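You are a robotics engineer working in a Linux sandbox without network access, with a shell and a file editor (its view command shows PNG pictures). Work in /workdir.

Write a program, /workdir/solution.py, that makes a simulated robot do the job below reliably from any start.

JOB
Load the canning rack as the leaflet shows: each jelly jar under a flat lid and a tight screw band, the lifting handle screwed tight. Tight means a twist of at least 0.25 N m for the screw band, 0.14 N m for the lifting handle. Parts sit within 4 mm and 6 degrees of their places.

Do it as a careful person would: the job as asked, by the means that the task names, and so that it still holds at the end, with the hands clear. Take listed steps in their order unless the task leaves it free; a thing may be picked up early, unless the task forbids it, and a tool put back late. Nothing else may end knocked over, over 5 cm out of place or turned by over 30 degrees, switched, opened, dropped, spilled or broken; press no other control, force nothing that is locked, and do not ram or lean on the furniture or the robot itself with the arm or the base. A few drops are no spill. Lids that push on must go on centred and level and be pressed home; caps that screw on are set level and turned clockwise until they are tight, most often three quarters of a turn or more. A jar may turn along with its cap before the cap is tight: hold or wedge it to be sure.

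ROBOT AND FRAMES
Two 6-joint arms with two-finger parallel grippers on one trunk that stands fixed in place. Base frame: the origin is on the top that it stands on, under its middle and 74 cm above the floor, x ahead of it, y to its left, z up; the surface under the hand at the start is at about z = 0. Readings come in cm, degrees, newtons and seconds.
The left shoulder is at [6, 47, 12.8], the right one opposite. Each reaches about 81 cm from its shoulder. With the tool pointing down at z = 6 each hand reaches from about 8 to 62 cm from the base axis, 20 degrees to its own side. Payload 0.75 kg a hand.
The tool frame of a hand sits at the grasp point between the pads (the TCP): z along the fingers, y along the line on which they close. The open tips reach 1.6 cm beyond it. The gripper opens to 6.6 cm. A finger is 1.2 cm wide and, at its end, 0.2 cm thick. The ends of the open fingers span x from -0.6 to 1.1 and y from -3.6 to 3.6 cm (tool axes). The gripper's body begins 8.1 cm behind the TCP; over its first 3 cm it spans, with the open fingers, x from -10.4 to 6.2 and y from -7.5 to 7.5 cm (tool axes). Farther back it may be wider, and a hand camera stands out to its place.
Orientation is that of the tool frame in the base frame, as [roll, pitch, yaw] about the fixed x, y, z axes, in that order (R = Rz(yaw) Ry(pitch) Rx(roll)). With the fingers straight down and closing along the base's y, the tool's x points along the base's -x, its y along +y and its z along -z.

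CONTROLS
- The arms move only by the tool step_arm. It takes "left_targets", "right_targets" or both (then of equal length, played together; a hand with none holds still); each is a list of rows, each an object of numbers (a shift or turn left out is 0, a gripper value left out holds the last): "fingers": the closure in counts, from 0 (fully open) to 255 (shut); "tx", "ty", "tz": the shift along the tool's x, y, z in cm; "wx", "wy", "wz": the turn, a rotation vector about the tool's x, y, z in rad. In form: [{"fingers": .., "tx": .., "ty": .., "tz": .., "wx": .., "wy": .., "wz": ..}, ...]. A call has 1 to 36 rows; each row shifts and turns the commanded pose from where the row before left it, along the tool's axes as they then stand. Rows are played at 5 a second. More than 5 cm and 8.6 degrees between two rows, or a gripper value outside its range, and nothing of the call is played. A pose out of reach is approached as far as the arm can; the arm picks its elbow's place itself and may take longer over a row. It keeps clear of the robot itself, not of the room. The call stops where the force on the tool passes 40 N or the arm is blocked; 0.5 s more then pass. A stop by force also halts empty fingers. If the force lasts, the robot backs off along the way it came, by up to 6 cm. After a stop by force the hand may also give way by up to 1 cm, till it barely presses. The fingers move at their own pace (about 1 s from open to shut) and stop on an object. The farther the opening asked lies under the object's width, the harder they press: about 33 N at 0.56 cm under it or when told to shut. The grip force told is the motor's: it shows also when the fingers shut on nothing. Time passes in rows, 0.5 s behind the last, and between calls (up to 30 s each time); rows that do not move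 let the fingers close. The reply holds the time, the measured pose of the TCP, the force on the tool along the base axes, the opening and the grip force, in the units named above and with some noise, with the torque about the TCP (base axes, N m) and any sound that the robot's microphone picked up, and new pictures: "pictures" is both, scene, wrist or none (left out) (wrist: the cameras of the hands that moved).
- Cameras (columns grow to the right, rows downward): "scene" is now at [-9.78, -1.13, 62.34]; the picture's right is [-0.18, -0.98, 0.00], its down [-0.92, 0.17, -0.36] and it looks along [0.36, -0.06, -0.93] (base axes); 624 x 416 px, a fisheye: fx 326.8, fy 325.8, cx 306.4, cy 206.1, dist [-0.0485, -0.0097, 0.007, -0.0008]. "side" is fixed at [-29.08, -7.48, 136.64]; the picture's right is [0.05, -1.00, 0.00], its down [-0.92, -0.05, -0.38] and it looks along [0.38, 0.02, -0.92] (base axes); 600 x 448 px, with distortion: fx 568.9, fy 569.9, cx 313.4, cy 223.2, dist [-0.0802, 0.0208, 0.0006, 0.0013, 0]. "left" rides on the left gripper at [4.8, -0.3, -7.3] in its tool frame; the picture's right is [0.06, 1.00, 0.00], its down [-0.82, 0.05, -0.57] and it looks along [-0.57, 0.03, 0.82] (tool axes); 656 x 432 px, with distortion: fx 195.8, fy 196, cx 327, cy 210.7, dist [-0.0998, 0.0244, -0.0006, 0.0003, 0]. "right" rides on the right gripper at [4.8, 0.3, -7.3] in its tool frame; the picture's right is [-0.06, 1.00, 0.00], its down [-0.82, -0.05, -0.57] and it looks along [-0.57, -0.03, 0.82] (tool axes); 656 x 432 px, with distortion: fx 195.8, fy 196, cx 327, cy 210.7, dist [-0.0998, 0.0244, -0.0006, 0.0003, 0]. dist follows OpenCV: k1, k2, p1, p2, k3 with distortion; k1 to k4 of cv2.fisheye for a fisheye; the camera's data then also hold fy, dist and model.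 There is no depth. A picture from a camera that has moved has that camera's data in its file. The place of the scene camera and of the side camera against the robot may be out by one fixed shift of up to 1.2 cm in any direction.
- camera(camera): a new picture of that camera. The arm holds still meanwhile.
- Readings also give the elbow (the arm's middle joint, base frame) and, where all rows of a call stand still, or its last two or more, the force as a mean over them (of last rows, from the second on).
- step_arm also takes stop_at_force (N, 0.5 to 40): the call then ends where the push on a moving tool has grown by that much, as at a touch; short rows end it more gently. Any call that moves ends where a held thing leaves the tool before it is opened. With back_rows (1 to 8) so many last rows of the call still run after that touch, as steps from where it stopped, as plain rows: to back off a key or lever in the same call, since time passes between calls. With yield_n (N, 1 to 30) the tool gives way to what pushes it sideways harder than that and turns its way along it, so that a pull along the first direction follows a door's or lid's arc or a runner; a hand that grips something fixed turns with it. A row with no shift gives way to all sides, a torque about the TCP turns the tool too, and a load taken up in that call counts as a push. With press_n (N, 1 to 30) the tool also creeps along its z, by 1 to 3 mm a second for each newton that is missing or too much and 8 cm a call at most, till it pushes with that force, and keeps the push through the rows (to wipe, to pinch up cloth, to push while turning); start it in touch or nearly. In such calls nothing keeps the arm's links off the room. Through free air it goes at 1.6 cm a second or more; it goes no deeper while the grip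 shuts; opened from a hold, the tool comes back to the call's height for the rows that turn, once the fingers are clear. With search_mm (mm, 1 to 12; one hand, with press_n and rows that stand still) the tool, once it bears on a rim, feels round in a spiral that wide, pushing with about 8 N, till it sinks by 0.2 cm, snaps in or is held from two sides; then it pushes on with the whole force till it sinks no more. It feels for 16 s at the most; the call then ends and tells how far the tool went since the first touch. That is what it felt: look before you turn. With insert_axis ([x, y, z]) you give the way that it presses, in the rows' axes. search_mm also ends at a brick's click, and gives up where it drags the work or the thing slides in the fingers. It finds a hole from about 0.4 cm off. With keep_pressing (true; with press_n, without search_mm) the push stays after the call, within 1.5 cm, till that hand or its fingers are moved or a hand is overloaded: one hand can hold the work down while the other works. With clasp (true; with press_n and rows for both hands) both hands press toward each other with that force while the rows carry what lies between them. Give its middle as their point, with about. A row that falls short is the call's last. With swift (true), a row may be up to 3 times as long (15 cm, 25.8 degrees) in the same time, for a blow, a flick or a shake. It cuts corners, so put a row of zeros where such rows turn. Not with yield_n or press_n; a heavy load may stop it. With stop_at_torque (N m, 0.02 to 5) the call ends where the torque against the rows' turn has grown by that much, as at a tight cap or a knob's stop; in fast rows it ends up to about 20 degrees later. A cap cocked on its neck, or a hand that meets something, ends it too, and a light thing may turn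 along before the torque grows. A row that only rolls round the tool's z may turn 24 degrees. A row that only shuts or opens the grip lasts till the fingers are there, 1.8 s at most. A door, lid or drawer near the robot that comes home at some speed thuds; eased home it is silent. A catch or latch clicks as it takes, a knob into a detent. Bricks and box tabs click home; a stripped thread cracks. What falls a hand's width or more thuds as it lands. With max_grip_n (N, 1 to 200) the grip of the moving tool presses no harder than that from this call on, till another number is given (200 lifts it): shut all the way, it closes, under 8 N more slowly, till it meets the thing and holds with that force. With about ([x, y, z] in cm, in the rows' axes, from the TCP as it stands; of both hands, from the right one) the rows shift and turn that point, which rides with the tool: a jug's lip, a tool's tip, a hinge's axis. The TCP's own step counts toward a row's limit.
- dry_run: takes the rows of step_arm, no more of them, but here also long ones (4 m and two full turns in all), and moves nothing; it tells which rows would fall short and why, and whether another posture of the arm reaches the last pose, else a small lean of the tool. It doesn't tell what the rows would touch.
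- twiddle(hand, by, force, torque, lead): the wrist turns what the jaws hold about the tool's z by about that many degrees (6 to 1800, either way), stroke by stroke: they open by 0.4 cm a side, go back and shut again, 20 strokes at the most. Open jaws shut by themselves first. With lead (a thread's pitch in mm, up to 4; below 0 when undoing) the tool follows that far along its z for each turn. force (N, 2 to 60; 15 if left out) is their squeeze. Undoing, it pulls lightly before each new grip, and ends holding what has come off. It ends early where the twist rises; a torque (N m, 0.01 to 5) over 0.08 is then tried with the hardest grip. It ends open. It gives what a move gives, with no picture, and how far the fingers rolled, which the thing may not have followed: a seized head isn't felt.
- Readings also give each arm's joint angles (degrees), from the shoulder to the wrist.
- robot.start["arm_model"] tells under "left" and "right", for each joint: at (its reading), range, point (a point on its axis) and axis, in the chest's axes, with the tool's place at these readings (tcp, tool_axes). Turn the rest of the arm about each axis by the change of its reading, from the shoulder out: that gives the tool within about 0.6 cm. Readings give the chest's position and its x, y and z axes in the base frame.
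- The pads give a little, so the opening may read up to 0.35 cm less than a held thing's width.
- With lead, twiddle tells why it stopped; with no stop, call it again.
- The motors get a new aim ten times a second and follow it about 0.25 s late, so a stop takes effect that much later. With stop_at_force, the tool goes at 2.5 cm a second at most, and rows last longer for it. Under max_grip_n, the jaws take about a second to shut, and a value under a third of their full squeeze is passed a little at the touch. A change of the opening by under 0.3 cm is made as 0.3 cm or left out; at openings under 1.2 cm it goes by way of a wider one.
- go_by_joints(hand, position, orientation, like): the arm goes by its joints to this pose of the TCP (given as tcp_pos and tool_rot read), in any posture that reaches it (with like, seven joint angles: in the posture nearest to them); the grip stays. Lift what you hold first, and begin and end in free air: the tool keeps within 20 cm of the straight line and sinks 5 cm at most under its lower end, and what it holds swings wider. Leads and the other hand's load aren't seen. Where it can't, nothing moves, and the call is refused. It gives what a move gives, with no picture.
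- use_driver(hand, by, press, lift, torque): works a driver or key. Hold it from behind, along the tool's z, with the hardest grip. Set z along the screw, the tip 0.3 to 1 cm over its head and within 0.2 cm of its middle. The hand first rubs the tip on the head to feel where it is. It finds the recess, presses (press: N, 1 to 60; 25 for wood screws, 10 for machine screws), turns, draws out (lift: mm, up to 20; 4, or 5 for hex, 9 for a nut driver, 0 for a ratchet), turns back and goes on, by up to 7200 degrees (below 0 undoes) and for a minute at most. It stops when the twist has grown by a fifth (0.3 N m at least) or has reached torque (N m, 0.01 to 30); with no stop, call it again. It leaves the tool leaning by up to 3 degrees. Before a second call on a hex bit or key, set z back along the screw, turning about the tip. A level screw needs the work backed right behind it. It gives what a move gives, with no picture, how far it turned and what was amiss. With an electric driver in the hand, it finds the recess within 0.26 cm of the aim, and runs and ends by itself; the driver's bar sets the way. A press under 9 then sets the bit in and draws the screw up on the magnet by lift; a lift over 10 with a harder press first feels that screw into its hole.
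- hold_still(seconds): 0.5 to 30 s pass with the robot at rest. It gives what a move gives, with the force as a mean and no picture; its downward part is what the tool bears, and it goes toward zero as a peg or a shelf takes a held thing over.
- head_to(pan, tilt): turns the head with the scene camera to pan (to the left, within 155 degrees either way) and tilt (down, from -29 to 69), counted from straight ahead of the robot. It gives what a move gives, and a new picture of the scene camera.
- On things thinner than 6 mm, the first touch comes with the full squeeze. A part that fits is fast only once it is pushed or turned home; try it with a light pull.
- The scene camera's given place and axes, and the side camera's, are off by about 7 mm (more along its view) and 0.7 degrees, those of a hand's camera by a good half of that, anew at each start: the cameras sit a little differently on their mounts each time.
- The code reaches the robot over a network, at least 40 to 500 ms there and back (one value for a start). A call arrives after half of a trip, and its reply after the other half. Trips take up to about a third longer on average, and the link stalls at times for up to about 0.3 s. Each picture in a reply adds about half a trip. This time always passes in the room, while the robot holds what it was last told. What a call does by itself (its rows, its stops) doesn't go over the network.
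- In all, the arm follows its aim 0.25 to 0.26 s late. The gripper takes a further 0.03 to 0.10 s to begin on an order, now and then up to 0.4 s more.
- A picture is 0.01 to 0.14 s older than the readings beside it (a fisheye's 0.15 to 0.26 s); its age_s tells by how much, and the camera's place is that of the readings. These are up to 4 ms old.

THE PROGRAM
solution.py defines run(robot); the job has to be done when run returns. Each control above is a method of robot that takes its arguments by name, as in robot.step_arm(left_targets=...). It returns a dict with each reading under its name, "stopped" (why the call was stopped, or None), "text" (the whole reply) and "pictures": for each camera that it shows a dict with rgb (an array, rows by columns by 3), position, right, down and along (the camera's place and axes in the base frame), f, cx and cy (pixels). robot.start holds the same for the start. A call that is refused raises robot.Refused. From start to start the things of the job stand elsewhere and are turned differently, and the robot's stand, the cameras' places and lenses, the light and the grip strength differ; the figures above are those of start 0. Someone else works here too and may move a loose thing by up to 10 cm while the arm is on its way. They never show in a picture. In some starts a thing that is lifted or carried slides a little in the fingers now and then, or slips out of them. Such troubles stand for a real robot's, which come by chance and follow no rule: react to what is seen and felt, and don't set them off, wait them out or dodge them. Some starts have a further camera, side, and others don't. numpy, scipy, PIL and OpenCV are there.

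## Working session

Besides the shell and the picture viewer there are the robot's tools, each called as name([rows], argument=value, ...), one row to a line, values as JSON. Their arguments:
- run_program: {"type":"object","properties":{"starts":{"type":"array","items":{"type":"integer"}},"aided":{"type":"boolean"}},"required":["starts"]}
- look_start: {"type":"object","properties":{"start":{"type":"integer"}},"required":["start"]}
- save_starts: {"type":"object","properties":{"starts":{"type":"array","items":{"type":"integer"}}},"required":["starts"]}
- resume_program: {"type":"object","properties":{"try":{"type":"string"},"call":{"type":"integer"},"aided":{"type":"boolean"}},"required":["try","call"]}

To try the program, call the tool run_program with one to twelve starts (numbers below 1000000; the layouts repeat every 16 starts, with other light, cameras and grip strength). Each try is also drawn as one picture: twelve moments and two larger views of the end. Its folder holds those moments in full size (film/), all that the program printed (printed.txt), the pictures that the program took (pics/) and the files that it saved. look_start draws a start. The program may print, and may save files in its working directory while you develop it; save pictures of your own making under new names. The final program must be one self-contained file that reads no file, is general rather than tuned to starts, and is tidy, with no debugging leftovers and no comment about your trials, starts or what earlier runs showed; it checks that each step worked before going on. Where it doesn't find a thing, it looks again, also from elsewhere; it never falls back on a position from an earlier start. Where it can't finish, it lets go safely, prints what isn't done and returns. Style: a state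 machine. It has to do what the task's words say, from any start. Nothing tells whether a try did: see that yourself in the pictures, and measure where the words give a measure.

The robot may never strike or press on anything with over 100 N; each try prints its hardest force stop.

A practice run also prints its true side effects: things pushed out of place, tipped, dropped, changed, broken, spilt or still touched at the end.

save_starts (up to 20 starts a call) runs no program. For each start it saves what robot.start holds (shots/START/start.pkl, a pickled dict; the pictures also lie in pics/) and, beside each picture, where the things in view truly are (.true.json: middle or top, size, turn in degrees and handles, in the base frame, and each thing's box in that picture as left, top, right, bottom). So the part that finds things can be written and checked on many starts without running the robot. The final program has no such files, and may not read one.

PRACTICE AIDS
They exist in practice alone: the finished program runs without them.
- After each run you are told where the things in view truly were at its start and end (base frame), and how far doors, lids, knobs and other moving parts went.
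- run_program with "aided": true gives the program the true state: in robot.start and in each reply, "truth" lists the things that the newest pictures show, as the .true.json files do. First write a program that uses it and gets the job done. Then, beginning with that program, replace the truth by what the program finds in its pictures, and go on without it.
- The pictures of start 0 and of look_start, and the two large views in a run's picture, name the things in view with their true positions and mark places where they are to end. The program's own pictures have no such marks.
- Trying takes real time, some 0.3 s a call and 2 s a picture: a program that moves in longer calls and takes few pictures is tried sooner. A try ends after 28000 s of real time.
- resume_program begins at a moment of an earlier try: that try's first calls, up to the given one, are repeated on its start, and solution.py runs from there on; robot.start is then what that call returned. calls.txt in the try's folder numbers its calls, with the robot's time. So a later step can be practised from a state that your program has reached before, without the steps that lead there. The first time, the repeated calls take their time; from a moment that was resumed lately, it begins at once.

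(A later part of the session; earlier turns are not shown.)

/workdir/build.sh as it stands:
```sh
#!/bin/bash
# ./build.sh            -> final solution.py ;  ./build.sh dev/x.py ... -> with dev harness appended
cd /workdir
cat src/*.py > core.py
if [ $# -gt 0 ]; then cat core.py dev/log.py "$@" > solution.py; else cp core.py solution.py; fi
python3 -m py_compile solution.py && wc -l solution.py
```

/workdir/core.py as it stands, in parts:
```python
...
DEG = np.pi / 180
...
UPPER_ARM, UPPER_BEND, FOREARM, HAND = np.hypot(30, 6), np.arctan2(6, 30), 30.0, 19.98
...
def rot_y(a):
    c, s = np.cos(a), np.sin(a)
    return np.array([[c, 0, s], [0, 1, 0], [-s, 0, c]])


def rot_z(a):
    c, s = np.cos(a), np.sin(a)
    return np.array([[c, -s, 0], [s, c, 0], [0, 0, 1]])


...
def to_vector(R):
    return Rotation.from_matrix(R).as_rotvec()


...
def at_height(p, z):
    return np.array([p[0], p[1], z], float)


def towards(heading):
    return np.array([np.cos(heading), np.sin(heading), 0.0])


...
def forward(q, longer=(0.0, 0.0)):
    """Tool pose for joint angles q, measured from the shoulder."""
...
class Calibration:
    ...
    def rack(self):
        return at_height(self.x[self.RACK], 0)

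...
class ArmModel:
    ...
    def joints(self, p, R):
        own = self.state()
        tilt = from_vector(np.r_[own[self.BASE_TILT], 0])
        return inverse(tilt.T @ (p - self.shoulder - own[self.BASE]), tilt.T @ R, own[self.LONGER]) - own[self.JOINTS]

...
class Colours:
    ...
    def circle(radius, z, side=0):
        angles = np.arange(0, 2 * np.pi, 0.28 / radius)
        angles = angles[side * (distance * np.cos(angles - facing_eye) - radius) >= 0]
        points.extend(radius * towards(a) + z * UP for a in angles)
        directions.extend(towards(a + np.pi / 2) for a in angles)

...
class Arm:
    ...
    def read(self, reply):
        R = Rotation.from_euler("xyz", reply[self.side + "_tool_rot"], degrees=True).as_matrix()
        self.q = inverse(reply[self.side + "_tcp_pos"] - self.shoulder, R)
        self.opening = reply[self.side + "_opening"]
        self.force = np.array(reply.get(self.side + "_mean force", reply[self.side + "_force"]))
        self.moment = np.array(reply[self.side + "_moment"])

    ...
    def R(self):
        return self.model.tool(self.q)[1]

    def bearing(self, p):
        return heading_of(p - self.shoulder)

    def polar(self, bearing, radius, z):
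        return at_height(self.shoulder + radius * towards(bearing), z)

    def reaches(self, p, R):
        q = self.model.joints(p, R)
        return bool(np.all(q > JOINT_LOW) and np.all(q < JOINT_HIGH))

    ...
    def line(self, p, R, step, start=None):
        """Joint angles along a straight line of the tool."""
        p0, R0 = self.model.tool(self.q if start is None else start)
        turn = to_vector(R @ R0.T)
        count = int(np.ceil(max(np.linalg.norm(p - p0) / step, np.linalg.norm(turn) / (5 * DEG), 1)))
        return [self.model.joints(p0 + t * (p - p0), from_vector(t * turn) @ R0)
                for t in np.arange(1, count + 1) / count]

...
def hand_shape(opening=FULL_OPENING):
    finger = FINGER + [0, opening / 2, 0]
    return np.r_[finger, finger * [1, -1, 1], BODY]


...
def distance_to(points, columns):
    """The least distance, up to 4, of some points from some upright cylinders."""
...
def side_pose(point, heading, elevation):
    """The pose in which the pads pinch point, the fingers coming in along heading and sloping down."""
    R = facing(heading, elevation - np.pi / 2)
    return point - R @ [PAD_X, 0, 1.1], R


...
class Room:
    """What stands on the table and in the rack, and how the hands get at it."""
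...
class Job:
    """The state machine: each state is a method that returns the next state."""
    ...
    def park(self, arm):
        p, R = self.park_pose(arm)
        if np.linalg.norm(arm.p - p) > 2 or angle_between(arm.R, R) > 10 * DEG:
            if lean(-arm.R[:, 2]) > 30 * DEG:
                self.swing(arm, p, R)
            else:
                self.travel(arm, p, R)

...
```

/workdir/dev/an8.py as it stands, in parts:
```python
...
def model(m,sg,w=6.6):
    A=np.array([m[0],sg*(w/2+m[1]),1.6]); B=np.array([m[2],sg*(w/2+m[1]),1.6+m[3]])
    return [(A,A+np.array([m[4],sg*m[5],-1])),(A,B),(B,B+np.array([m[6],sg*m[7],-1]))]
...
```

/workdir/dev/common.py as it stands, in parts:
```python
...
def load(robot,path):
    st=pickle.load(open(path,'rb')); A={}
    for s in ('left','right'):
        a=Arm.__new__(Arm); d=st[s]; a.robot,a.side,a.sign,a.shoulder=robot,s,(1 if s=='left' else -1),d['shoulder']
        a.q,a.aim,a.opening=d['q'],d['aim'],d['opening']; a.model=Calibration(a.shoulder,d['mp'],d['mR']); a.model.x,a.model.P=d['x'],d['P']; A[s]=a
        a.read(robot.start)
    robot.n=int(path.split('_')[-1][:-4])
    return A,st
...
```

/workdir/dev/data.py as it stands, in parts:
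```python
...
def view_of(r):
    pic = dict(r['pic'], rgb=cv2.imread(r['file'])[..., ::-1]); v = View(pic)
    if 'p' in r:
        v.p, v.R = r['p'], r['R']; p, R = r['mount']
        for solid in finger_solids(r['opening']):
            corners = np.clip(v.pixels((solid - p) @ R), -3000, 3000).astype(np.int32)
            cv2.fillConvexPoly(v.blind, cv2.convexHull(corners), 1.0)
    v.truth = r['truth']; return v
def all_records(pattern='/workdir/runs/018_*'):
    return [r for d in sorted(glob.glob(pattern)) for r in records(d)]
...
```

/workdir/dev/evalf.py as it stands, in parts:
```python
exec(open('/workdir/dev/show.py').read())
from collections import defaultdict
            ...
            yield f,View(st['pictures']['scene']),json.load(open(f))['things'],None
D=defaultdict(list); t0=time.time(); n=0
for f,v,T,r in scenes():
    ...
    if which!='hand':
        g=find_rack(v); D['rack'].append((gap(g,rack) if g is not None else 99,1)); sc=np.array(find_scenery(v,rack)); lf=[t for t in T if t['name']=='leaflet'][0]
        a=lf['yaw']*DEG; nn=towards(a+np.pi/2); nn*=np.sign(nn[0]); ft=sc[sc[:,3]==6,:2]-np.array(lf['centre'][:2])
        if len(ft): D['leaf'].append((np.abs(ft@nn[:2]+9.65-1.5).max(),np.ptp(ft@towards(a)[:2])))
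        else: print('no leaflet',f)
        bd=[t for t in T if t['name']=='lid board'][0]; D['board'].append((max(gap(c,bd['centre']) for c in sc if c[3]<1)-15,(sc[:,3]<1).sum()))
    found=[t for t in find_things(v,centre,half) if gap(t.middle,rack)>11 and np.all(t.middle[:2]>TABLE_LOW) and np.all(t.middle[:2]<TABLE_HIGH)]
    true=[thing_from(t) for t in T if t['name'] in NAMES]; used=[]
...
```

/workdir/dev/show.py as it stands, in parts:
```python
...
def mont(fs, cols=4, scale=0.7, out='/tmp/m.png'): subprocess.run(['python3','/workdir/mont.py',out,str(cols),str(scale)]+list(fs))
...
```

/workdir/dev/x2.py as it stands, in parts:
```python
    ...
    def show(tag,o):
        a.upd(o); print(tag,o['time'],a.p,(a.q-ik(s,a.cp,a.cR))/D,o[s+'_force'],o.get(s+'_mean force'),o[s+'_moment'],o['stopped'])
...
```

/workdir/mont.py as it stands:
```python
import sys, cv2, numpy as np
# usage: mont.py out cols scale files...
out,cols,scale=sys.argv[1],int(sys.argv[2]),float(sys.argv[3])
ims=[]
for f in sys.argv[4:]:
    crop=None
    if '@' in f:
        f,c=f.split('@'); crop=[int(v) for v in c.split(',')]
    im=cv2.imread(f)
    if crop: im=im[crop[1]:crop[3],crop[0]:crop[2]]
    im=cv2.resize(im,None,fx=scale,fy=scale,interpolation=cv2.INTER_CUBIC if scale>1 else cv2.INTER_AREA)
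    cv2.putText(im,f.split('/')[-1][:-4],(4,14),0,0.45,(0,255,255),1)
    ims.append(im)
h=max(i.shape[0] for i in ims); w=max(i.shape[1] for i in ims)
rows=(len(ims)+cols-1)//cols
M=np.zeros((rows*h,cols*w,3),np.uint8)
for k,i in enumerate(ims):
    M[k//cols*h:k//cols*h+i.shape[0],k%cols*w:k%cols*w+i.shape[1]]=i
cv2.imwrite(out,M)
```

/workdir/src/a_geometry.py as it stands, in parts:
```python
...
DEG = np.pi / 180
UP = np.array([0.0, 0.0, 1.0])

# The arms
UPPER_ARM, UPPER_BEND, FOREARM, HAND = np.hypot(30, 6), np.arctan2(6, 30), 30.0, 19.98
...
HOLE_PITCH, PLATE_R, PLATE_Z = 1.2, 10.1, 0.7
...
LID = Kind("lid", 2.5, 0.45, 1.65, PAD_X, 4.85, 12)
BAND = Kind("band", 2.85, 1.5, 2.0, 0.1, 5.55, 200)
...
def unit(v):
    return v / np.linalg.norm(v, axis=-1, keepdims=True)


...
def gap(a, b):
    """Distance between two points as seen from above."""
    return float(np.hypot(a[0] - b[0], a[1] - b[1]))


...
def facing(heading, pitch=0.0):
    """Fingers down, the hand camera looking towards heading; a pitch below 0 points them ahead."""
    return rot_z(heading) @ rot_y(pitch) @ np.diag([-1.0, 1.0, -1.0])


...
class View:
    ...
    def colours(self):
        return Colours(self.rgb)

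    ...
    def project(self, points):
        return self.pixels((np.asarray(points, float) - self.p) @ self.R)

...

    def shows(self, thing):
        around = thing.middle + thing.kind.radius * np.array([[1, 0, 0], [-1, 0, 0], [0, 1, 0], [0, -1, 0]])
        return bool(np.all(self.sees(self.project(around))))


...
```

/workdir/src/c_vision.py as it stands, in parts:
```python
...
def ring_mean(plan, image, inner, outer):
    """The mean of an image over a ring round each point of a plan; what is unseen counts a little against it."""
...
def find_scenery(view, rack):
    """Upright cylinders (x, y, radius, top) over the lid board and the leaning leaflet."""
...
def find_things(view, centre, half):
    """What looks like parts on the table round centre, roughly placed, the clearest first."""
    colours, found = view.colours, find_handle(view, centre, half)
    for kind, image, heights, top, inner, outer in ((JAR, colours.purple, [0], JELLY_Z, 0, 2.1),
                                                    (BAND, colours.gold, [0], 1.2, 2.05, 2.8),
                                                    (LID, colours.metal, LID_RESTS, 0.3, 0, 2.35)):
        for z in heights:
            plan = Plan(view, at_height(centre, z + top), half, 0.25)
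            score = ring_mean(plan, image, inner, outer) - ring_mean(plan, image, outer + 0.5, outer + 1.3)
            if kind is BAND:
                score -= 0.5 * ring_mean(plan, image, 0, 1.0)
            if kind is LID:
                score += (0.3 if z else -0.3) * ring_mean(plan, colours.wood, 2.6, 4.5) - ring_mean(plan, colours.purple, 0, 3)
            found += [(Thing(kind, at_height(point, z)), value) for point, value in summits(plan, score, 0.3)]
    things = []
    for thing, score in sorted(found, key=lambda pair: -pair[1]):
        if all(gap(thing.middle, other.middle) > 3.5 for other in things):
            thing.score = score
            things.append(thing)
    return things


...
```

View /tmp/m.png

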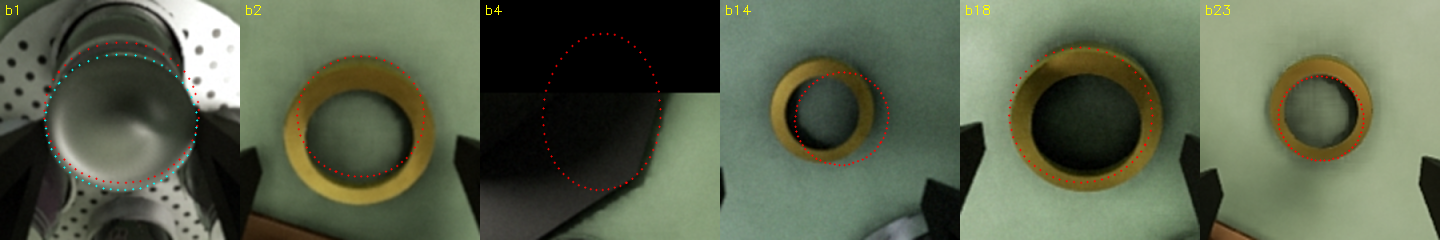

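```bash
cd /workdir; python3 - <<'EOF'
s=open('src/a_geometry.py').read()
s=s.replace('''    def shows(self, thing):''','''    def hide(self, points):
        """Marks what a convex body with these corners covers as blind."""
        points = points[unit(points - self.p) @ self.R[:, 2] > 0.15]
        if len(points) > 2:
            cv2.fillConvexPoly(self.blind, cv2.convexHull(np.clip(self.project(points), -3000, 3000).astype(np.int32)), 1.0)

    def shows(self, thing):''')
s=s.replace("UP = np.array([0.0, 0.0, 1.0])\n","UP = np.array([0.0, 0.0, 1.0])\nCIRCLE = np.array([[np.cos(a), np.sin(a), 0.0] for a in np.arange(12) * np.pi / 6])\n")
open('src/a_geometry.py','w').write(s)
s=open('src/c_vision.py').read()
s=s.replace("""            score = ring_mean(plan, image, inner, outer) - ring_mean(plan, image, outer + 0.5, outer + 1.3)
            if kind is BAND:
                score -= 0.5 * ring_mean(plan, image, 0, 1.0)
            if kind is LID:
                score += (0.3 if z else -0.3) * ring_mean(plan, colours.wood, 2.6, 4.5) - ring_mean(plan, colours.purple, 0, 3)
""","""            beside = colours.metal + colours.black + colours.purple if kind is LID else image
            score = ring_mean(plan, image, inner, outer) - ring_mean(plan, beside, outer + 0.5, outer + 1.3)
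            if kind is BAND:
                score -= 0.5 * ring_mean(plan, image, 0, 1.0)
            if kind is LID:
                wood = ring_mean(plan, colours.wood, 2.6, 4.5)
                score += (wood if z else 0.1 - wood) * 0.3 - 0.15 - ring_mean(plan, colours.purple, 0, 4)
""")
open('src/c_vision.py','w').write(s)
s=open('dev/evalf.py').read()
s=s.replace("""    found=[t for t in find_things""","""    cols=list(Room.MAST)+[(6,y,*z) for y in (47,-47) for z in ((9.5,2.5),(7,17))]+[(-7,y,4,15) for y in (47,-47)]+[(*rack[:2],PLATE_R+.5,2.5)]
    if which!='hand': SC[r and r['run']]=[c for c in sc if c[3]>1]
    elif r['run'] not in SC: SC[r['run']]=[c for c in find_scenery(view_of([x for x in ALL if x['run']==r['run']][0]),rack) if c[3]>1]
    cols+=SC[r and r['run']]+[(*t['centre'][:2],3,7.7) for t in T if t['name'] in NAMES and gap(t['centre'],rack)<10]
    for x,y,rad,top in cols: v.hide(np.r_[CIRCLE,CIRCLE+top*UP/rad]*rad+[x,y,0])
    if which=='scene':
        for y in (47,-47): v.hide(np.array([34,y,22])+hand_shape()@facing(0).T*1.15)
    found=[t for t in find_things""")
s=s.replace("D=defaultdict(list);","SC={}; ALL=all_records(pat); D=defaultdict(list);").replace("lf=[t for t in T if t['name']=='leaflet'][0]","lf=([t for t in T if t['name']=='leaflet'] or [lf])[0]")
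s=s.replace("bd=[t for t in T if t['name']=='lid board'][0]","bd=([t for t in T if t['name']=='lid board'] or [bd])[0]")
open('dev/evalf.py','w').write(s)
EOF
./build.sh; python3 dev/evalf.py scene | tail -60
```

```text
1654 solution.py
MISS /018_start104/pics/004_scene.png band [13.6  20.5   0.72]
MISS /018_start104/pics/004_scene.png band [ 42.5  -29.9    0.72]
MISS /018_start104/pics/004_scene.png band [ 33.6  -39.8    0.72]
MISS /018_start104/pics/004_scene.png band [ 14.   -21.7    0.72]
MISS /018_start104/pics/004_scene.png handle [36.8 50.3  1.5]
MISS /018_start105/pics/004_scene.png jar [35.8 29.4  3.3]
MISS /018_start105/pics/004_scene.png lid [35.8  -8.4   1.71]
MISS /018_start105/pics/004_scene.png jar [23.9 42.8  3.3]
MISS /018_start105/pics/004_scene.png lid [ 38.6  -15.9    1.71]
MISS /018_start105/pics/004_scene.png jar [19.9 56.4  3.3]
MISS /018_start105/pics/004_scene.png lid [ 41.5  -23.4    1.71]
MISS /018_start105/pics/004_scene.png jar [19.  31.8  3.3]
MISS /018_start105/pics/004_scene.png lid [ 44.3  -30.8    1.71]
MISS /018_start105/pics/004_scene.png band [14.3  -7.3   0.72]
MISS /018_start105/pics/004_scene.png band [ 22.9  -32.3    0.72]
MISS /018_start105/pics/004_scene.png band [ 24.8  -18.3    0.72]
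MISS /018_start105/pics/004_scene.png band [ 11.8  -22.1    0.72]
MISS /018_start105/pics/004_scene.png handle [43.5 41.6  1.5]
MISS /018_start105/pics/371_scene.png lid [ 44.3  -31.3    1.71]
MISS /018_start105/pics/371_scene.png band [14.3  -7.3   0.72]
MISS /018_start105/pics/371_scene.png band [ 22.9  -32.3    0.72]
MISS /018_start105/pics/371_scene.png band [ 24.8  -18.3    0.72]
MISS /018_start105/pics/371_scene.png band [ 11.8  -22.1    0.72]
MISS /018_start105/pics/371_scene.png handle [43.5 41.6  1.5]
MISS /018_start106/pics/004_scene.png jar [12.6  1.5  3.3]
MISS /018_start106/pics/004_scene.png lid [31.1  -6.7   1.71]
MISS /018_start106/pics/004_scene.png jar [28.  31.   3.3]
MISS /018_start106/pics/004_scene.png lid [ 33.4  -14.4    1.71]
MISS /018_start106/pics/004_scene.png jar [27.9 46.2  3.3]
MISS /018_start106/pics/004_scene.png lid [ 35.8  -22.     1.71]
MISS /018_start106/pics/004_scene.png jar [24.  59.3  3.3]
MISS /018_start106/pics/004_scene.png lid [ 38.1  -29.7    1.71]
MISS /018_start106/pics/004_scene.png band [  4.7  -23.6    0.72]
MISS /018_start106/pics/004_scene.png band [20.8  -9.    0.72]
MISS /018_start106/pics/004_scene.png band [ 14.   -22.9    0.72]
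MISS /018_start106/pics/004_scene.png band [ 22.3  -31.     0.72]
MISS /018_start106/pics/004_scene.png handle [13.9  9.7  1.5]
MISS /018_start106/pics/834_scene.png handle [13.9  9.7  1.5]
MISS /018_start107/pics/004_scene.png jar [38.4 15.   3.3]
MISS /018_start107/pics/004_scene.png lid [ 30.8  -21.4    1.71]
MISS /018_start107/pics/004_scene.png jar [ 9.1 18.7  3.3]
MISS /018_start107/pics/004_scene.png lid [ 31.3  -29.4    1.71]
MISS /018_start107/pics/004_scene.png jar [22.1 38.9  3.3]
MISS /018_start107/pics/004_scene.png lid [ 31.9  -37.4    1.71]
MISS /018_start107/pics/004_scene.png jar [26.8 23.1  3.3]
MISS /018_start107/pics/004_scene.png lid [ 32.4  -45.4    1.71]
MISS /018_start107/pics/004_scene.png band [ 16.4  -22.8    0.72]
MISS /018_start107/pics/004_scene.png band [ 22.9  -38.6    0.72]
MISS /018_start107/pics/004_scene.png band [ 13.7  -34.6    0.72]
MISS /018_start107/pics/004_scene.png band [ 41.6  -30.     0.72]
MISS /018_start107/pics/004_scene.png handle [15.2 -2.8  1.5]
MISS /018_start107/pics/658_scene.png handle [15.2 -2.8  1.5]
MISS /018_start107/pics/941_scene.png handle [15.2 -2.8  1.5]
MISS /018_start107/pics/976_scene.png handle [15.2 -2.8  1.5]
MISS /018_start107/pics/977_scene.png handle [15.2 -2.8  1.5]
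23 views 0.3 s each
board 23 err [-1.46  1.46  1.46] score [23.  27.2 30.  77. ]
false lid 2 err [0.32 0.33 0.34] score [0.31 0.31 0.32 0.34]
leaf 23 err [ 2.36 15.25 15.85] score [34.39 35.03 42.05 44.2 ]
rack 23 err [ 0.92 43.16 43.24] score [1. 1. 1. 1.]
```

```bash
cd /workdir; sed -i 's/cols=list(Room.MAST)/cols=list(Room.MAST[:2])/' dev/evalf.py; sed -i "s/        if len(ft): D\['leaf'\]/        if D['rack'][-1][0]>2.5 or len(ft) and np.abs(ft@nn[:2]+9.65-1.5).max()>3: print('BAD',f,g,rack,np.abs(ft@nn[:2]+9.65-1.5).max())\n        if len(ft): D['leaf']/" dev/evalf.py; python3 dev/evalf.py scene | tail -50
```

```text
POSE /018_start101/pics/167_scene.png handle [24.76 45.36  1.5 ] [0.33 0.95 0.  ] [21.25 46.5   1.5 ] [0.62 0.79 0.  ] 0.42
FALSE /018_start102/pics/004_scene.png handle [ -0.76 -39.12   1.5 ] 0.53
FALSE /018_start102/pics/688_scene.png handle [-0.62 39.01  1.5 ] 0.61
FALSE /018_start102/pics/688_scene.png handle [ -0.76 -39.12   1.5 ] 0.55
FALSE /018_start102/pics/694_scene.png handle [-0.62 39.01  1.5 ] 0.58
FALSE /018_start102/pics/694_scene.png handle [ -0.76 -39.12   1.5 ] 0.52
FALSE /018_start102/pics/700_scene.png handle [-0.62 39.01  1.5 ] 0.61
FALSE /018_start102/pics/700_scene.png handle [ -0.76 -39.12   1.5 ] 0.53
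FALSE /018_start102/pics/706_scene.png handle [ -0.76 -39.12   1.5 ] 0.59
FALSE /018_start102/pics/706_scene.png handle [-0.62 39.01  1.5 ] 0.58
BAD /workdir/runs/018_start103/pics/004_scene.png [29.6 -0.4  0. ] [28.8  0.   1.7] 5.261000441250337
POSE /018_start103/pics/004_scene.png handle [35.93 24.44  1.5 ] [-0.96  0.28  0.  ] [35.96 22.48  1.5 ] [-0.88  0.47  0.  ] 0.80
FALSE /018_start103/pics/004_scene.png handle [-0.99 39.16  1.5 ] 0.58
FALSE /018_start103/pics/004_scene.png handle [ -0.87 -39.01   1.5 ] 0.51
FALSE /018_start103/pics/004_scene.png handle [36.35 21.39  1.5 ] 0.48
FALSE /018_start104/pics/004_scene.png handle [-0.87 39.26  1.5 ] 0.59
FALSE /018_start104/pics/004_scene.png lid [  0.   -59.25   0.23] 0.47
BAD /workdir/runs/018_start105/pics/004_scene.png [29.2 11.2  0. ] [27.4 10.6  1.7] 12.05269676080612
FALSE /018_start105/pics/004_scene.png lid [  0.   -61.     0.23] 0.46
BAD /workdir/runs/018_start105/pics/371_scene.png [29.2 10.8  0. ] [27.4 10.6  1.7] 12.302544467560892
FALSE /018_start105/pics/371_scene.png lid [  0.   -61.     0.23] 0.48
BAD /workdir/runs/018_start106/pics/004_scene.png [34.8 12.   0. ] [31.9 11.1  1.7] 15.845385796625152
FALSE /018_start106/pics/004_scene.png lid [64.25 -9.75  1.73] 0.69
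FALSE /018_start106/pics/004_scene.png lid [42.75 18.25  0.23] 0.48
BAD /workdir/runs/018_start106/pics/834_scene.png [60.8 23.6  0. ] [31.7 11.4  1.7] 15.762896462274497
FALSE /018_start106/pics/834_scene.png lid [64.   -9.25  1.73] 0.74
FALSE /018_start106/pics/834_scene.png handle [ -0.3  -38.61   1.5 ] 0.45
BAD /workdir/runs/018_start106/pics/1199_scene.png [60.8 23.6  0. ] [31.9 11.4  1.7] 15.762896462274497
FALSE 018_start106/pics/1199_scene.png lid [64.   -9.25  1.73] 0.74
FALSE 018_start106/pics/1199_scene.png handle [ -0.3  -38.61   1.5 ] 0.49
BAD /workdir/runs/018_start107/pics/004_scene.png [29.2 -5.6  0. ] [28.4 -5.4  1.7] 12.650591577692175
BAD /workdir/runs/018_start107/pics/658_scene.png [64.8 18.   0. ] [28.5 -5.5  1.7] 13.067797656851068
FALSE /018_start107/pics/658_scene.png lid [ 63.75 -17.75   0.23] 0.52
BAD /workdir/runs/018_start107/pics/941_scene.png [64.8 18.   0. ] [28.6 -5.6  1.7] 13.217706280903933
FALSE /018_start107/pics/941_scene.png lid [ 63.75 -17.75   0.23] 0.50
BAD /workdir/runs/018_start107/pics/976_scene.png [64.8 18.   0. ] [28.6 -5.5  1.7] 13.217706280903933
FALSE /018_start107/pics/976_scene.png lid [ 63.75 -17.75   0.23] 0.50
BAD /workdir/runs/018_start107/pics/977_scene.png [64.8 18.   0. ] [28.6 -5.5  1.7] 13.217706280903933
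FALSE /018_start107/pics/977_scene.png lid [ 63.75 -17.75   0.23] 0.50
23 views 0.4 s each
band 51 err [1.13 1.53 2.32] score [0.57 0.81 0.84 0.87]
board 23 err [-1.46  1.46  1.46] score [23.  27.2 30.  77. ]
false band 7 err [0.42 0.43 0.43] score [0.41 0.41 0.42 0.43]
false handle 29 err [0.45 0.59 0.61] score [0.35 0.36 0.45 0.61]
false lid 70 err [0.38 0.48 0.74] score [0.3  0.33 0.38 0.74]
handle 22 err [0.96 2.48 3.05] score [0.37 0.42 0.74 0.94]
jar 36 err [0.9  2.55 2.91] score [0.33 0.54 0.65 0.84]
leaf 23 err [ 2.36 15.25 15.85] score [34.39 35.03 42.05 44.2 ]
lid 49 err [1.2  2.42 2.74] score [0.68 0.81 0.87 0.93]
rack 23 err [ 0.92 43.16 43.24] score [1. 1. 1. 1.]
```

```bash
cd /workdir; python3 - <<'EOF'
exec(open('dev/show.py').read())
R=all_records(); fs=[]
for s in (103,105,106,107):
    r=[r for r in R if r['run'].endswith(str(s)) and r['tag']=='scene'][0]; v=view_of(r); T=r['truth']
    rack=np.array(T[0]['centre']); sc=np.array(find_scenery(v,rack)); im=cv2.imread(r['file']); print([t for t in T if t['name']=='leaflet'])
    for x,y,rad,top in sc:
        q=v.project([x-rad*(top>1),y,top*(top>6)]); cv2.circle(im,(int(q[0]),int(q[1])),1,(0,0,255),-1)
    for x,y,rad,top in list(Room.MAST[:2])+[(6,y,*z) for y in (47,-47) for z in ((10.2,2.5),(7,17))]:
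        for z in (0,top): cv2.polylines(im,[v.project(CIRCLE*rad+[x,y,z]).astype(np.int32)],True,(0,255,255))
    f='/tmp/s%d.png'%s; cv2.imwrite(f,im); fs.append(f)
mont(fs,2,1)
EOF
```

```text
[]
[]
[]
[]
```

View /tmp/m.png

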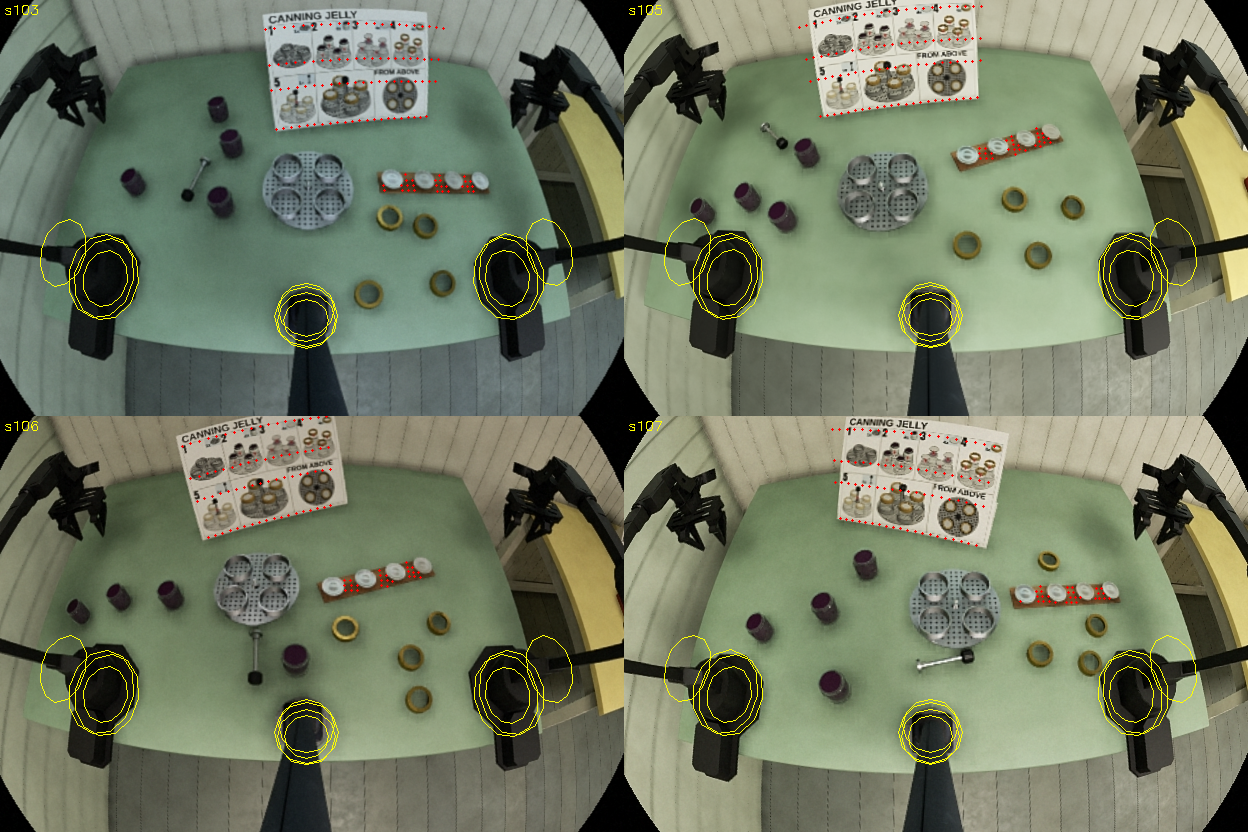

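```bash
cd /workdir
cat > dev/t.py <<'EOF'
def find_rack(v): return np.zeros(3)
def run(robot):
    job = Job(robot); rng = np.random.default_rng(int(abs(robot.start['left_tcp_pos'][1]) * 1000)); out = []
    job.calibration.x[job.calibration.RACK] = [60, 0, 0]
    for arm in sorted(job.arms, key=lambda arm: -arm.sign * arm.p[1]): job.park(arm)
    n = 0
    while n < 700:
        arm = job.arms[n % 2]; mode = rng.integers(3)
        if mode == 0:
            b = -arm.sign * rng.uniform(-70, 130) * DEG; p = arm.polar(b, rng.uniform(9, 16), rng.uniform(1.5, 14)); R = facing(b + rng.choice([rng.uniform(-165, 165), rng.uniform(-30, 30)]) * DEG, rng.choice([0, 0, 10, 20]) * DEG)
        elif mode == 1:
            p = at_height(rng.uniform(5, 14) * towards(arm.sign * rng.uniform(-60, 120) * DEG), rng.uniform(1.5, 22)); R = facing(arm.bearing(p) + rng.uniform(-165, 165) * DEG)
        else:
            p, R = side_pose(np.array([rng.uniform(12, 28), -arm.sign * rng.uniform(-10, 25), 4.2]), rng.uniform(-70, 70) * DEG, rng.uniform(19, 45) * DEG)
        if not arm.reaches(p, R): continue
        via = arm.polar(arm.bearing(p) + (arm.sign * .35 if mode else 0), 24 if mode == 0 else 40, 16)
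        q1 = arm.model.joints(via, rot_z(arm.bearing(via) - arm.bearing(p)) @ R); q2 = arm.model.joints(p, R)
        qs = np.r_[np.linspace(arm.aim, q1, 9), np.linspace(q1, q2, 29)[1:]]
        poses = [forward(q) for q in qs]
        rows = [dict(zip(("tx", "ty", "tz", "wx", "wy", "wz"), np.r_[R0.T @ (p1 - p0), to_vector(R0.T @ R1)].round(6).tolist())) for (p0, R0), (p1, R1) in zip(poses, poses[1:])]
        try: o = robot.dry_run(**{arm.side + '_targets': rows})
        except robot.Refused as e: o = {'text': 'REFUSED ' + str(e)}
        if n < 5: print(o['text'][:600], [k for k in o])
        out.append((arm.side, mode, qs, arm.shoulder, o['text'])); n += 1
    pickle.dump(out, open('dry.pkl', 'wb'))
EOF
./build.sh dev/t.py
```

```text
1708 solution.py
```

run_program(starts=[0], aided=true)

```text
start 0: the program ran to its end; ended at 115 s after 702 calls; force stops 0; side effects: none; picture: runs/019_start0/film.png
truly, at the start (base frame, cm): canning rack middle [28.8, 0.0, 1.7], turned -90.0 degrees; homemade jelly jar middle [23.5, 41.8, 3.3], turned 177.0 degrees; flat lid middle [31.1, -15.4, 1.7], turned -91.0 degrees; homemade jelly jar middle [18.1, 31.9, 3.3], turned 58.0 degrees; flat lid middle [30.9, -23.4, 1.7], turned -91.0 degrees; homemade jelly jar middle [23.1, 17.6, 3.3], turned -145.0 degrees; flat lid middle [30.7, -31.4, 1.7], turned -91.0 degrees; homemade jelly jar middle [35.4, 18.2, 3.3], turned 0.0 degrees; flat lid middle [30.5, -39.4, 1.7], turned -91.0 degrees; screw band middle [40.0, -19.7, 0.7], turned 70.0 degrees; screw band middle [0.4, -23.9, 0.7], turned -41.0 degrees; screw band middle [16.0, -16.5, 0.7], turned -64.0 degrees; screw band middle [20.3, -47.8, 0.7], turned 54.0 degrees; lifting handle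 middle [12.0, 5.2, 1.5], turned -96.0 degrees; lid board middle [30.8, -27.4, 0.7], turned -91.0 degrees; leaflet middle [59.4, 3.3, 13.3], turned -84.0 degrees
truly, at the end (base frame, cm): canning rack middle [28.8, 0.0, 1.7], turned -90.0 degrees; homemade jelly jar middle [23.5, 41.8, 3.3], turned 177.0 degrees; flat lid middle [31.1, -15.4, 1.7], turned -91.0 degrees; homemade jelly jar middle [18.1, 31.9, 3.3], turned 58.0 degrees; flat lid middle [30.9, -23.4, 1.7], turned -91.0 degrees; homemade jelly jar middle [23.1, 17.6, 3.3], turned -145.0 degrees; flat lid middle [30.7, -31.4, 1.7], turned -91.0 degrees; homemade jelly jar middle [35.4, 18.2, 3.3], turned 0.0 degrees; flat lid middle [30.5, -39.4, 1.7], turned -91.0 degrees; screw band middle [40.0, -19.7, 0.7], turned 70.0 degrees; screw band middle [0.4, -23.9, 0.7], turned -41.0 degrees; screw band middle [16.0, -16.5, 0.7], turned -64.0 degrees; screw band middle [20.3, -47.8, 0.7], turned 54.0 degrees; lifting handle middle [12.0, 5.2, 1.5], turned -96.0 degrees; lid board middle [30.8, -27.4, 0.7], turned -91.0 degrees
every row is in reach ['stopped', 'text', 'every row is in reach', 'truth', 'pictures']
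every row is in reach ['stopped', 'text', 'every row is in reach', 'truth', 'pictures']
left hand would fall short: row 32, 33, 34, 35, 36 (row 32: the arm would meet the robot's body; short by 0.6 cm and 0.0 degrees; no clear posture reaches the last pose from here) ['stopped', 'text', 'left hand would fall short', 'truth', 'pictures']
every row is in reach ['stopped', 'text', 'every row is in reach', 'truth', 'pictures']
every row is in reach ['stopped', 'text', 'every row is in reach', 'truth', 'pictures']
```

```bash
cd /workdir; cat > /tmp/dry.py <<'EOF'
exec(open('/workdir/dev/show.py').read())
import re
from collections import Counter
O=pickle.load(open('runs/019_start0/dry.pkl','rb')); print(Counter(re.sub(r'[\d., ]+',' ',o[4])[:110] for o in O).most_common(6))
def links(q,sh):
    p,R=forward(q); w=p-HAND*R[:,2]; e=(rot_z(q[0])@rot_y(q[1]+UPPER_BEND))[:,2]*UPPER_ARM
    return sh+np.linspace(e,w,16)
shape=hand_shape()
def feats(q,sh):
    p,R=forward(q); P=sh+p+shape@R.T; F=links(q,sh)
    out=[]
    d=np.hypot(*(P[:,:2]-sh[:2]).T); k=np.argmin(np.maximum(d-7,P[:,2]-17)); out+=[d[k],P[k,2]]
    d=np.hypot(P[:,0],P[:,1]); k=np.argmin(d); out+=[d[k],P[k,2],P[k,0]]
    d=np.hypot(F[:,0],F[:,1]); k=np.argmin(d); out+=[d[k],F[k,2],F[k,0]]
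    return out
ok=[];fail=[]
for side,mode,qs,sh,text in O:
    m=re.search(r"\(row (\d+): the arm would meet",text); k=int(m.group(1)) if m else 37 if 'every row' in text else 0
    if k:
        for j in range(10,k,1 if m else 2): ok.append((mode,*feats(qs[j],sh)))
        if m: fail.append((mode,*feats(qs[k],sh)))
ok,fail=np.array(ok),np.array(fail); print(len(ok),len(fail))
im=np.full((520,1560,3),255,np.uint8)
for i,(mode,cx,cz) in enumerate(((0,1,2),(1,3,4),(2,6,7))):
    for g in range(0,50,5): cv2.line(im,(i*520,510-g*12),(i*520+500,510-g*12),(220,220,220)); cv2.putText(im,str(g),(i*520,510-g*12),0,.4,0)
    for g in range(0,21,2): cv2.line(im,(i*520+g*25,0),(i*520+g*25,510),(220,220,220)); cv2.putText(im,str(g),(i*520+g*25,12),0,.4,0)
    for X,col,r in ((ok,(0,160,0),1),(fail,(0,0,255),2)):
        for x in X[X[:,0]==mode]:
            if x[cx]<20: cv2.circle(im,(int(i*520+x[cx]*25),int(510-x[cz]*12)),r,col,-1)
cv2.imwrite('/tmp/m.png',im)
EOF
python3 /tmp/dry.py
```

```text
[('every row is in reach', 456), ("left hand would fall short: row (row : the arm would meet the robot's body; short by cm and degrees; no clear ", 128), ("right hand would fall short: row (row : the arm would meet the robot's body; short by cm and degrees; no clear", 105), ("right hand would fall short: row (row : the arm would meet the robot's body; short by cm and degrees; another ", 6), ("left hand would fall short: row (row : the arm would meet the robot's body; short by cm and degrees; another p", 5)]
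11727 244
```

View /tmp/m.png

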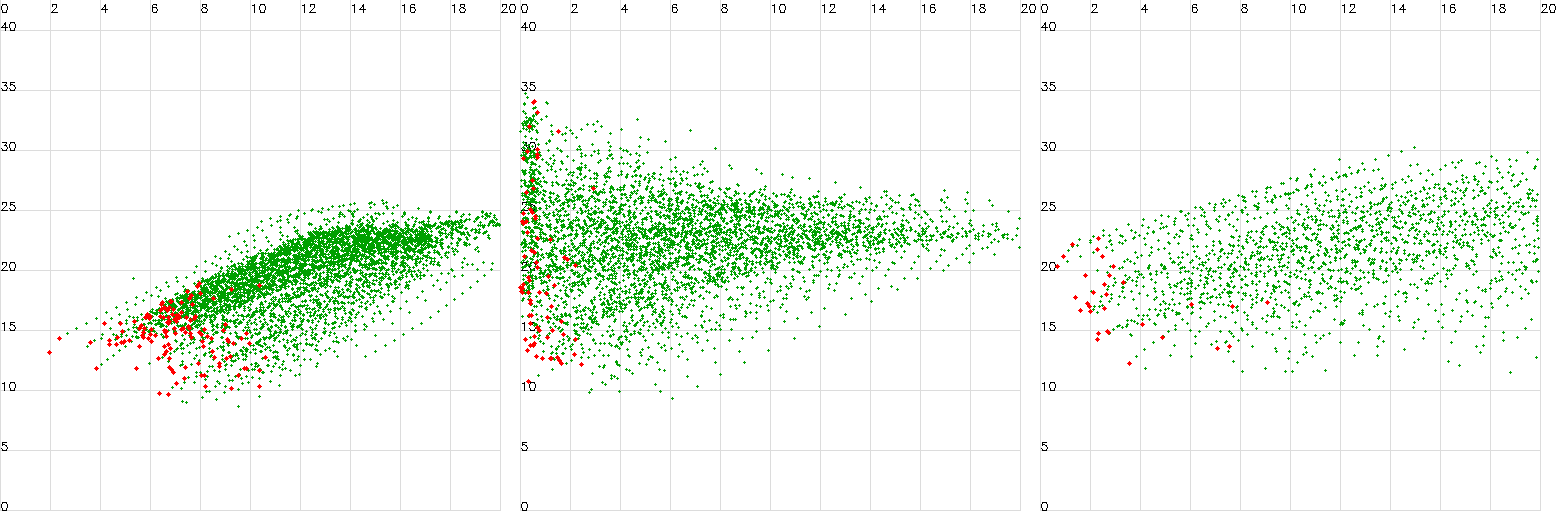

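```bash
cd /workdir; cat > /tmp/dry2.py <<'EOF'
src=open('/tmp/dry.py').read(); exec(src[:src.index("def feats")].replace("; print(Counter","; (Counter"))
MAST=np.array(Room.MAST,float)
def feats(q,sh):
    p,R=forward(q); P=sh+p+shape@R.T; F=links(q,sh); e=F[0]; U=np.linspace(sh,e,12)
    k=np.argmin(np.maximum(np.hypot(*(P[:,:2]-sh[:2]).T)-7,P[:,2]-17))
    return [distance_to(P,np.array([(*sh[:2],7,17)])),distance_to(P,np.array([(*sh[:2],10.2,2.5)])),distance_to(P,MAST),min(np.hypot(F[:,0],F[:,1]).min(),20),*shape[k],P[k,2],*(q/DEG)]
ok=[];fail=[]
for side,mode,qs,sh,text in O:
    m=re.search(r"\(row (\d+): the arm would meet",text); k=int(m.group(1)) if m else 37 if 'every row' in text else 0
    if m: fail.append((mode,*feats(qs[k],sh)))
fail=np.array(fail); np.set_printoptions(precision=1,linewidth=200,suppress=True)
c=np.minimum(fail[:,1:4].min(1),fail[:,4]-4.5); print(np.histogram(c,[-10,-1,0,.5,1,1.5,2,3,5])[0])
print(fail[c>0.9][np.argsort(-c[c>0.9])][:45])
EOF
python3 /tmp/dry2.py
```

```text
[133  41  22  14  15   7  11   1]
[[   0.     3.4    4.     4.    20.     6.2   -1.4   -7.1   18.7   42.3  -22.8  140.8    6.    81.1   15.8]
 [   0.     2.9    2.8    4.    20.     2.8    7.5   -7.4   11.8   18.1  -23.   150.9    0.    52.1  -56.2]
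 [   0.     3.4    2.7    4.    20.     6.2    1.4   -7.1   11.7  105.1  -26.8  153.     0.    53.7  -33.9]
 [   0.     2.3    4.     4.    20.     6.2   -1.4   -7.1   18.4  -82.1  -26.1  143.9    8.1   80.6   21.4]
 [   0.     2.3    2.3    4.    20.     6.2   -1.4   -7.1   10.1   35.2  -25.5  155.9    0.    49.6   25.4]
 [   0.     2.8    2.2    4.    20.     6.2   -1.4   -7.1   11.8  -85.   -28.6  154.     0.    54.6   34.9]
 [   0.     2.5    2.2    4.    20.     6.2   -1.4   -7.1   11.2   28.3  -27.7  154.8    0.    52.9   32.1]
 [   0.     2.1    3.2    4.    20.    -2.8   -7.5  -10.    14.    34.2  -27.3  154.    12.    48.9  112.7]
 [   0.     2.1    3.3    4.    20.    -2.8   -7.5  -10.    14.2   27.   -29.5  154.7   11.1   49.3  119.5]
 [   0.     2.1    2.1    4.    20.     2.8   -7.5   -7.4   12.6  -41.2  -22.1  149.8   10.3   58.    52.7]
 [   0.     2.8    2.     4.    20.     6.2   -1.4   -7.1   14.7   40.8  -18.   146.     4.5   71.6   10.3]
 [   0.     2.     3.6    4.    20.     2.8   -7.5   -7.4   15.5   19.7  -28.3  147.6    6.9   68.6   36.4]
 [   0.     2.2    2.     4.    20.     2.8    7.5   -7.4   12.8  -36.3  -30.8  153.5    0.    57.2  -37.8]
 [   0.     2.     2.1    4.    20.     6.2    1.4   -7.1   14.9   61.7  -20.5  147.6   -5.7   72.3  -13.4]
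 [   0.     1.9    4.     4.    20.     6.2   -1.4   -7.1   18.9   39.4  -27.7  143.9    3.4   83.5    8.9]
 [   0.     1.8    2.     4.    20.     0.    -7.5   -7.4   12.2   23.7  -26.6  152.3    0.    54.3   89.8]
 [   0.     2.7    1.6    4.    20.     6.2    1.4   -7.1   14.3  -48.8  -17.6  146.7   -4.6   70.5  -10.4]
 [   0.     1.6    4.     4.    20.     6.2   -1.4   -7.1   18.6   12.4  -28.1  144.9   -0.5   83.2   -1.3]
 [   0.     1.5    4.     4.    20.    -2.8    3.    -7.4   17.6   55.3  -45.3  150.7    0.    74.6 -163.3]
 [   0.     1.5    2.2    4.    20.     2.8   -7.5   -7.4   13.2 -119.5  -28.2  151.2    0.    57.    79.4]
 [   0.     1.5    2.3    4.    20.     2.8   -7.5   -7.4   14.3  -39.3  -24.5  150.    20.5   64.3   55.4]
 [   0.     3.     1.4    4.    20.     6.2    1.4   -7.1   13.9   20.6  -16.2  146.6   -4.9   69.2  -10.7]
 [   0.     2.3    1.4    4.    20.     6.2   -1.4   -7.1   13.9  -17.2  -17.5  147.7    4.1   69.6    9.1]
 [   0.     3.4    1.4    4.    20.     2.8    7.5   -7.4   10.3   11.   -10.8  148.6  -14.9   58.8  -30. ]
 [   0.     1.3    2.5    4.    20.     2.8    7.5   -7.4   14.4 -103.1  -28.2  149.8  -10.8   62.   -66.1]
 [   0.     1.2    2.5    4.    20.     6.2    1.4   -7.1   10.3   10.3  -27.8  157.     0.    50.7  -12.2]
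 [   0.     1.2    2.2    4.    20.     6.2    1.4   -7.1   15.1   69.1  -22.   148.4   -1.3   73.6   -2.9]
 [   0.     1.2    4.     4.    20.     2.8    7.5   -7.4   18.2  107.8  -33.7  145.2   -7.7   75.4  -45.7]
 [   0.     1.2    2.2    4.    20.    -2.8   -7.5   -7.4   13.6    9.1  -29.9  151.1    0.    58.7  100.1]
 [   0.     1.2    1.1    4.    20.     2.8    7.5   -7.4   11.2  -68.7  -21.5  152.8  -10.3   54.7  -49.9]
 [   0.     1.1    2.5    4.    20.     2.8    7.5   -7.4   14.   -43.1  -30.3  150.6    0.    59.7  -61.9]
 [   0.     1.1    2.4    4.    20.     6.2    1.4   -7.1   14.6   79.7  -28.8  150.4   -3.3   67.9  -16.4]
 [   0.     1.1    1.5    4.    20.     6.2   -1.4   -7.1   11.2  -40.3  -30.8  156.7    0.    54.1   26.5]
 [   0.     1.1    4.     4.    20.     5.1   -1.4   -7.1   18.1   28.3  -29.5  146.1    3.6   83.1    9.4]
 [   0.     1.     3.     4.    20.    -1.4   -7.5   -8.7   14.8   -4.8  -29.8  151.9   22.1   63.1   69. ]
 [   0.     3.6    0.9    4.    20.     6.2    1.4   -7.1   12.7  -34.4  -14.4  148.    -9.2   65.   -19.6]]
```

```bash
cd /workdir; for s in 107 104; do echo == $s; awk '/tighten_band/{f=1} f' runs/018_start$s/printed.txt | grep -E "two hands|grip|tighten" | sed -e 's/ moved.*//' | cut -c1-110 | head -34; done
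```

```text
== 107
507 t=881 tighten_band right band 0
    523 grip left 5.46 25.2
    536 grip right 5.54 24.8
    537 two hands [-0.25  0.44  0.18] [0.36, 0.0, 0.14] F [10.84  9.56 -0.52]
    538 two hands [-0.27  0.46  0.24] [0.29, -0.04, 0.17] F [11.04  9.47 -0.07]
    539 two hands [-0.06  0.4   0.16] [0.36, 0.01, 0.18] F [10.94  9.7  -1.45]
    540 two hands [-0.05  0.51  0.14] [0.26, -0.04, 0.15] F [10.69 10.19 -1.18]
    546 grip right 5.59 24.6
    547 two hands [-0.06  0.38  0.17] [0.17, -0.06, 0.08] F [11.88 12.83  0.17]
    548 two hands [-0.01  0.22  0.16] [0.15, 0.03, 0.02] F [11.62 12.83  0.18]
    549 two hands [-0.04  0.22  0.17] [0.13, 0.01, 0.01] F [11.35 13.11 -0.17]
    550 two hands [-0.12  0.3   0.15] [0.15, -0.01, 0.03] F [10.84 11.24  0.26]
    554 grip right 5.56 24.8
    555 two hands [-0.12  0.42  0.13] [0.21, -0.02, 0.09] F [11.   11.27 -0.93]
    556 two hands [-0.11  0.45  0.17] [0.28, -0.05, 0.1] F [11.63 12.21 -2.08]
    557 two hands [-0.02  0.36  0.19] [0.05, -0.02, 0.0] F [11.55 12.39 -2.19]
    558 two hands [-0.04  0.34  0.17] [0.12, -0.05, 0.03] F [11.59 12.78 -3.15]
    564 grip right 5.48 25.1
    565 two hands [-0.01  0.51  0.18] [0.08, -0.09, 0.11] F [11.5  11.41 -0.52]
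    566 two hands [-0.07  0.48  0.17] [0.07, -0.12, 0.08] F [11.25 12.32 -2.12]
    567 two hands [-0.01  0.52  0.14] [0.06, -0.1, 0.09] F [11.65 13.82 -2.55]
    568 two hands [-0.09  0.54  0.17] [0.17, -0.17, 0.1] F [11.39 12.58 -2.51]
    572 grip right 5.56 24.5
    573 two hands [-0.06  0.45  0.14] [0.14, -0.03, 0.05] F [10.86 12.64 -0.62]
    574 two hands [-0.06  0.3   0.17] [0.06, -0.02, -0.04] F [11.19 13.03 -1.65]
    575 two hands [-0.09  0.38  0.21] [0.06, -0.03, -0.01] F [11.07 11.9  -1.7 ]
    576 two hands [-0.02  0.32  0.18] [-0.01, -0.04, 0.03] F [10.89 12.71 -2.62]
    581 grip right 5.56 24.5
    582 two hands [-0.25  0.29  0.26] [0.14, 0.02, 0.04] F [11.27  9.34  0.12]
    583 two hands [-0.19  0.41  0.21] [0.27, 0.0, 0.06] F [11.12  9.22 -0.18]
    584 two hands [-0.06  0.33  0.17] [0.06, -0.06, 0.04] F [11.44 11.03 -2.15]
    585 two hands [-0.09  0.3   0.14] [0.04, -0.01, 0.03] F [11.61 10.91 -2.94]
    590 grip right 5.56 24.4
tighten_band: the band does not get tight
== 104
576 t=961 tighten_band left band 0
    590 grip left 5.5 32.8
    601 grip right 5.54 33.0
    602 two hands [0.44 0.   0.34] [0.17, -0.19, -0.15] F [ -6.68 -21.59  -0.16]
    603 two hands [0.43 0.08 0.69] [0.05, -0.16, -0.41] F [ -6.16 -22.9   -0.22]
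613 t=1035 tighten_band left band 1
    629 grip left 5.44 32.9
    642 grip right 5.48 32.9
    643 two hands [-0.14  0.01  0.47] [0.16, 0.01, -0.4] F [ 7.99 18.88  2.09]
    644 two hands [-0.39  0.23  0.85] [0.19, -0.06, -0.62] F [ 7.61 18.2   2.04]
654 t=1119 tighten_band left band 2
    666 grip right 5.44 33.1
    676 grip left 5.56 32.7
    677 two hands [-0.23 -0.3   0.45] [-0.41, -0.07, -0.65] F [-0.83 -0.72 -8.83]
    678 two hands [-0.14 -0.2   0.43] [-0.12, -0.07, -0.55] F [-5.2   9.22 -0.43]
    679 two hands [-0.12 -0.28  0.54] [-0.09, -0.02, -0.62] F [-5.11  7.4   0.13]
689 t=1194 tighten_band left band 3
    702 grip right 5.46 32.6
    713 grip left 5.56 32.9
    714 two hands [-0.11 -0.38  0.58] [-0.03, 0.05, -0.24] F [-8.53  6.77 -0.06]
    715 two hands [-0.08 -0.22  0.61] [0.38, 0.09, -0.21] F [-10.38   8.14   1.31]
    716 two hands [-0.21 -0.19  0.9 ] [0.32, 0.08, -0.38] F [-10.89   8.03   0.17]
    739 grip left 0.9 32.9
    770 grip left 2.88 33.6
    811 grip left 2.88 32.7
    831 grip left 2.88 33.5
    851 grip left 2.86 33.0
    871 grip left 2.8 32.7
    891 grip left 2.72 33.5
```

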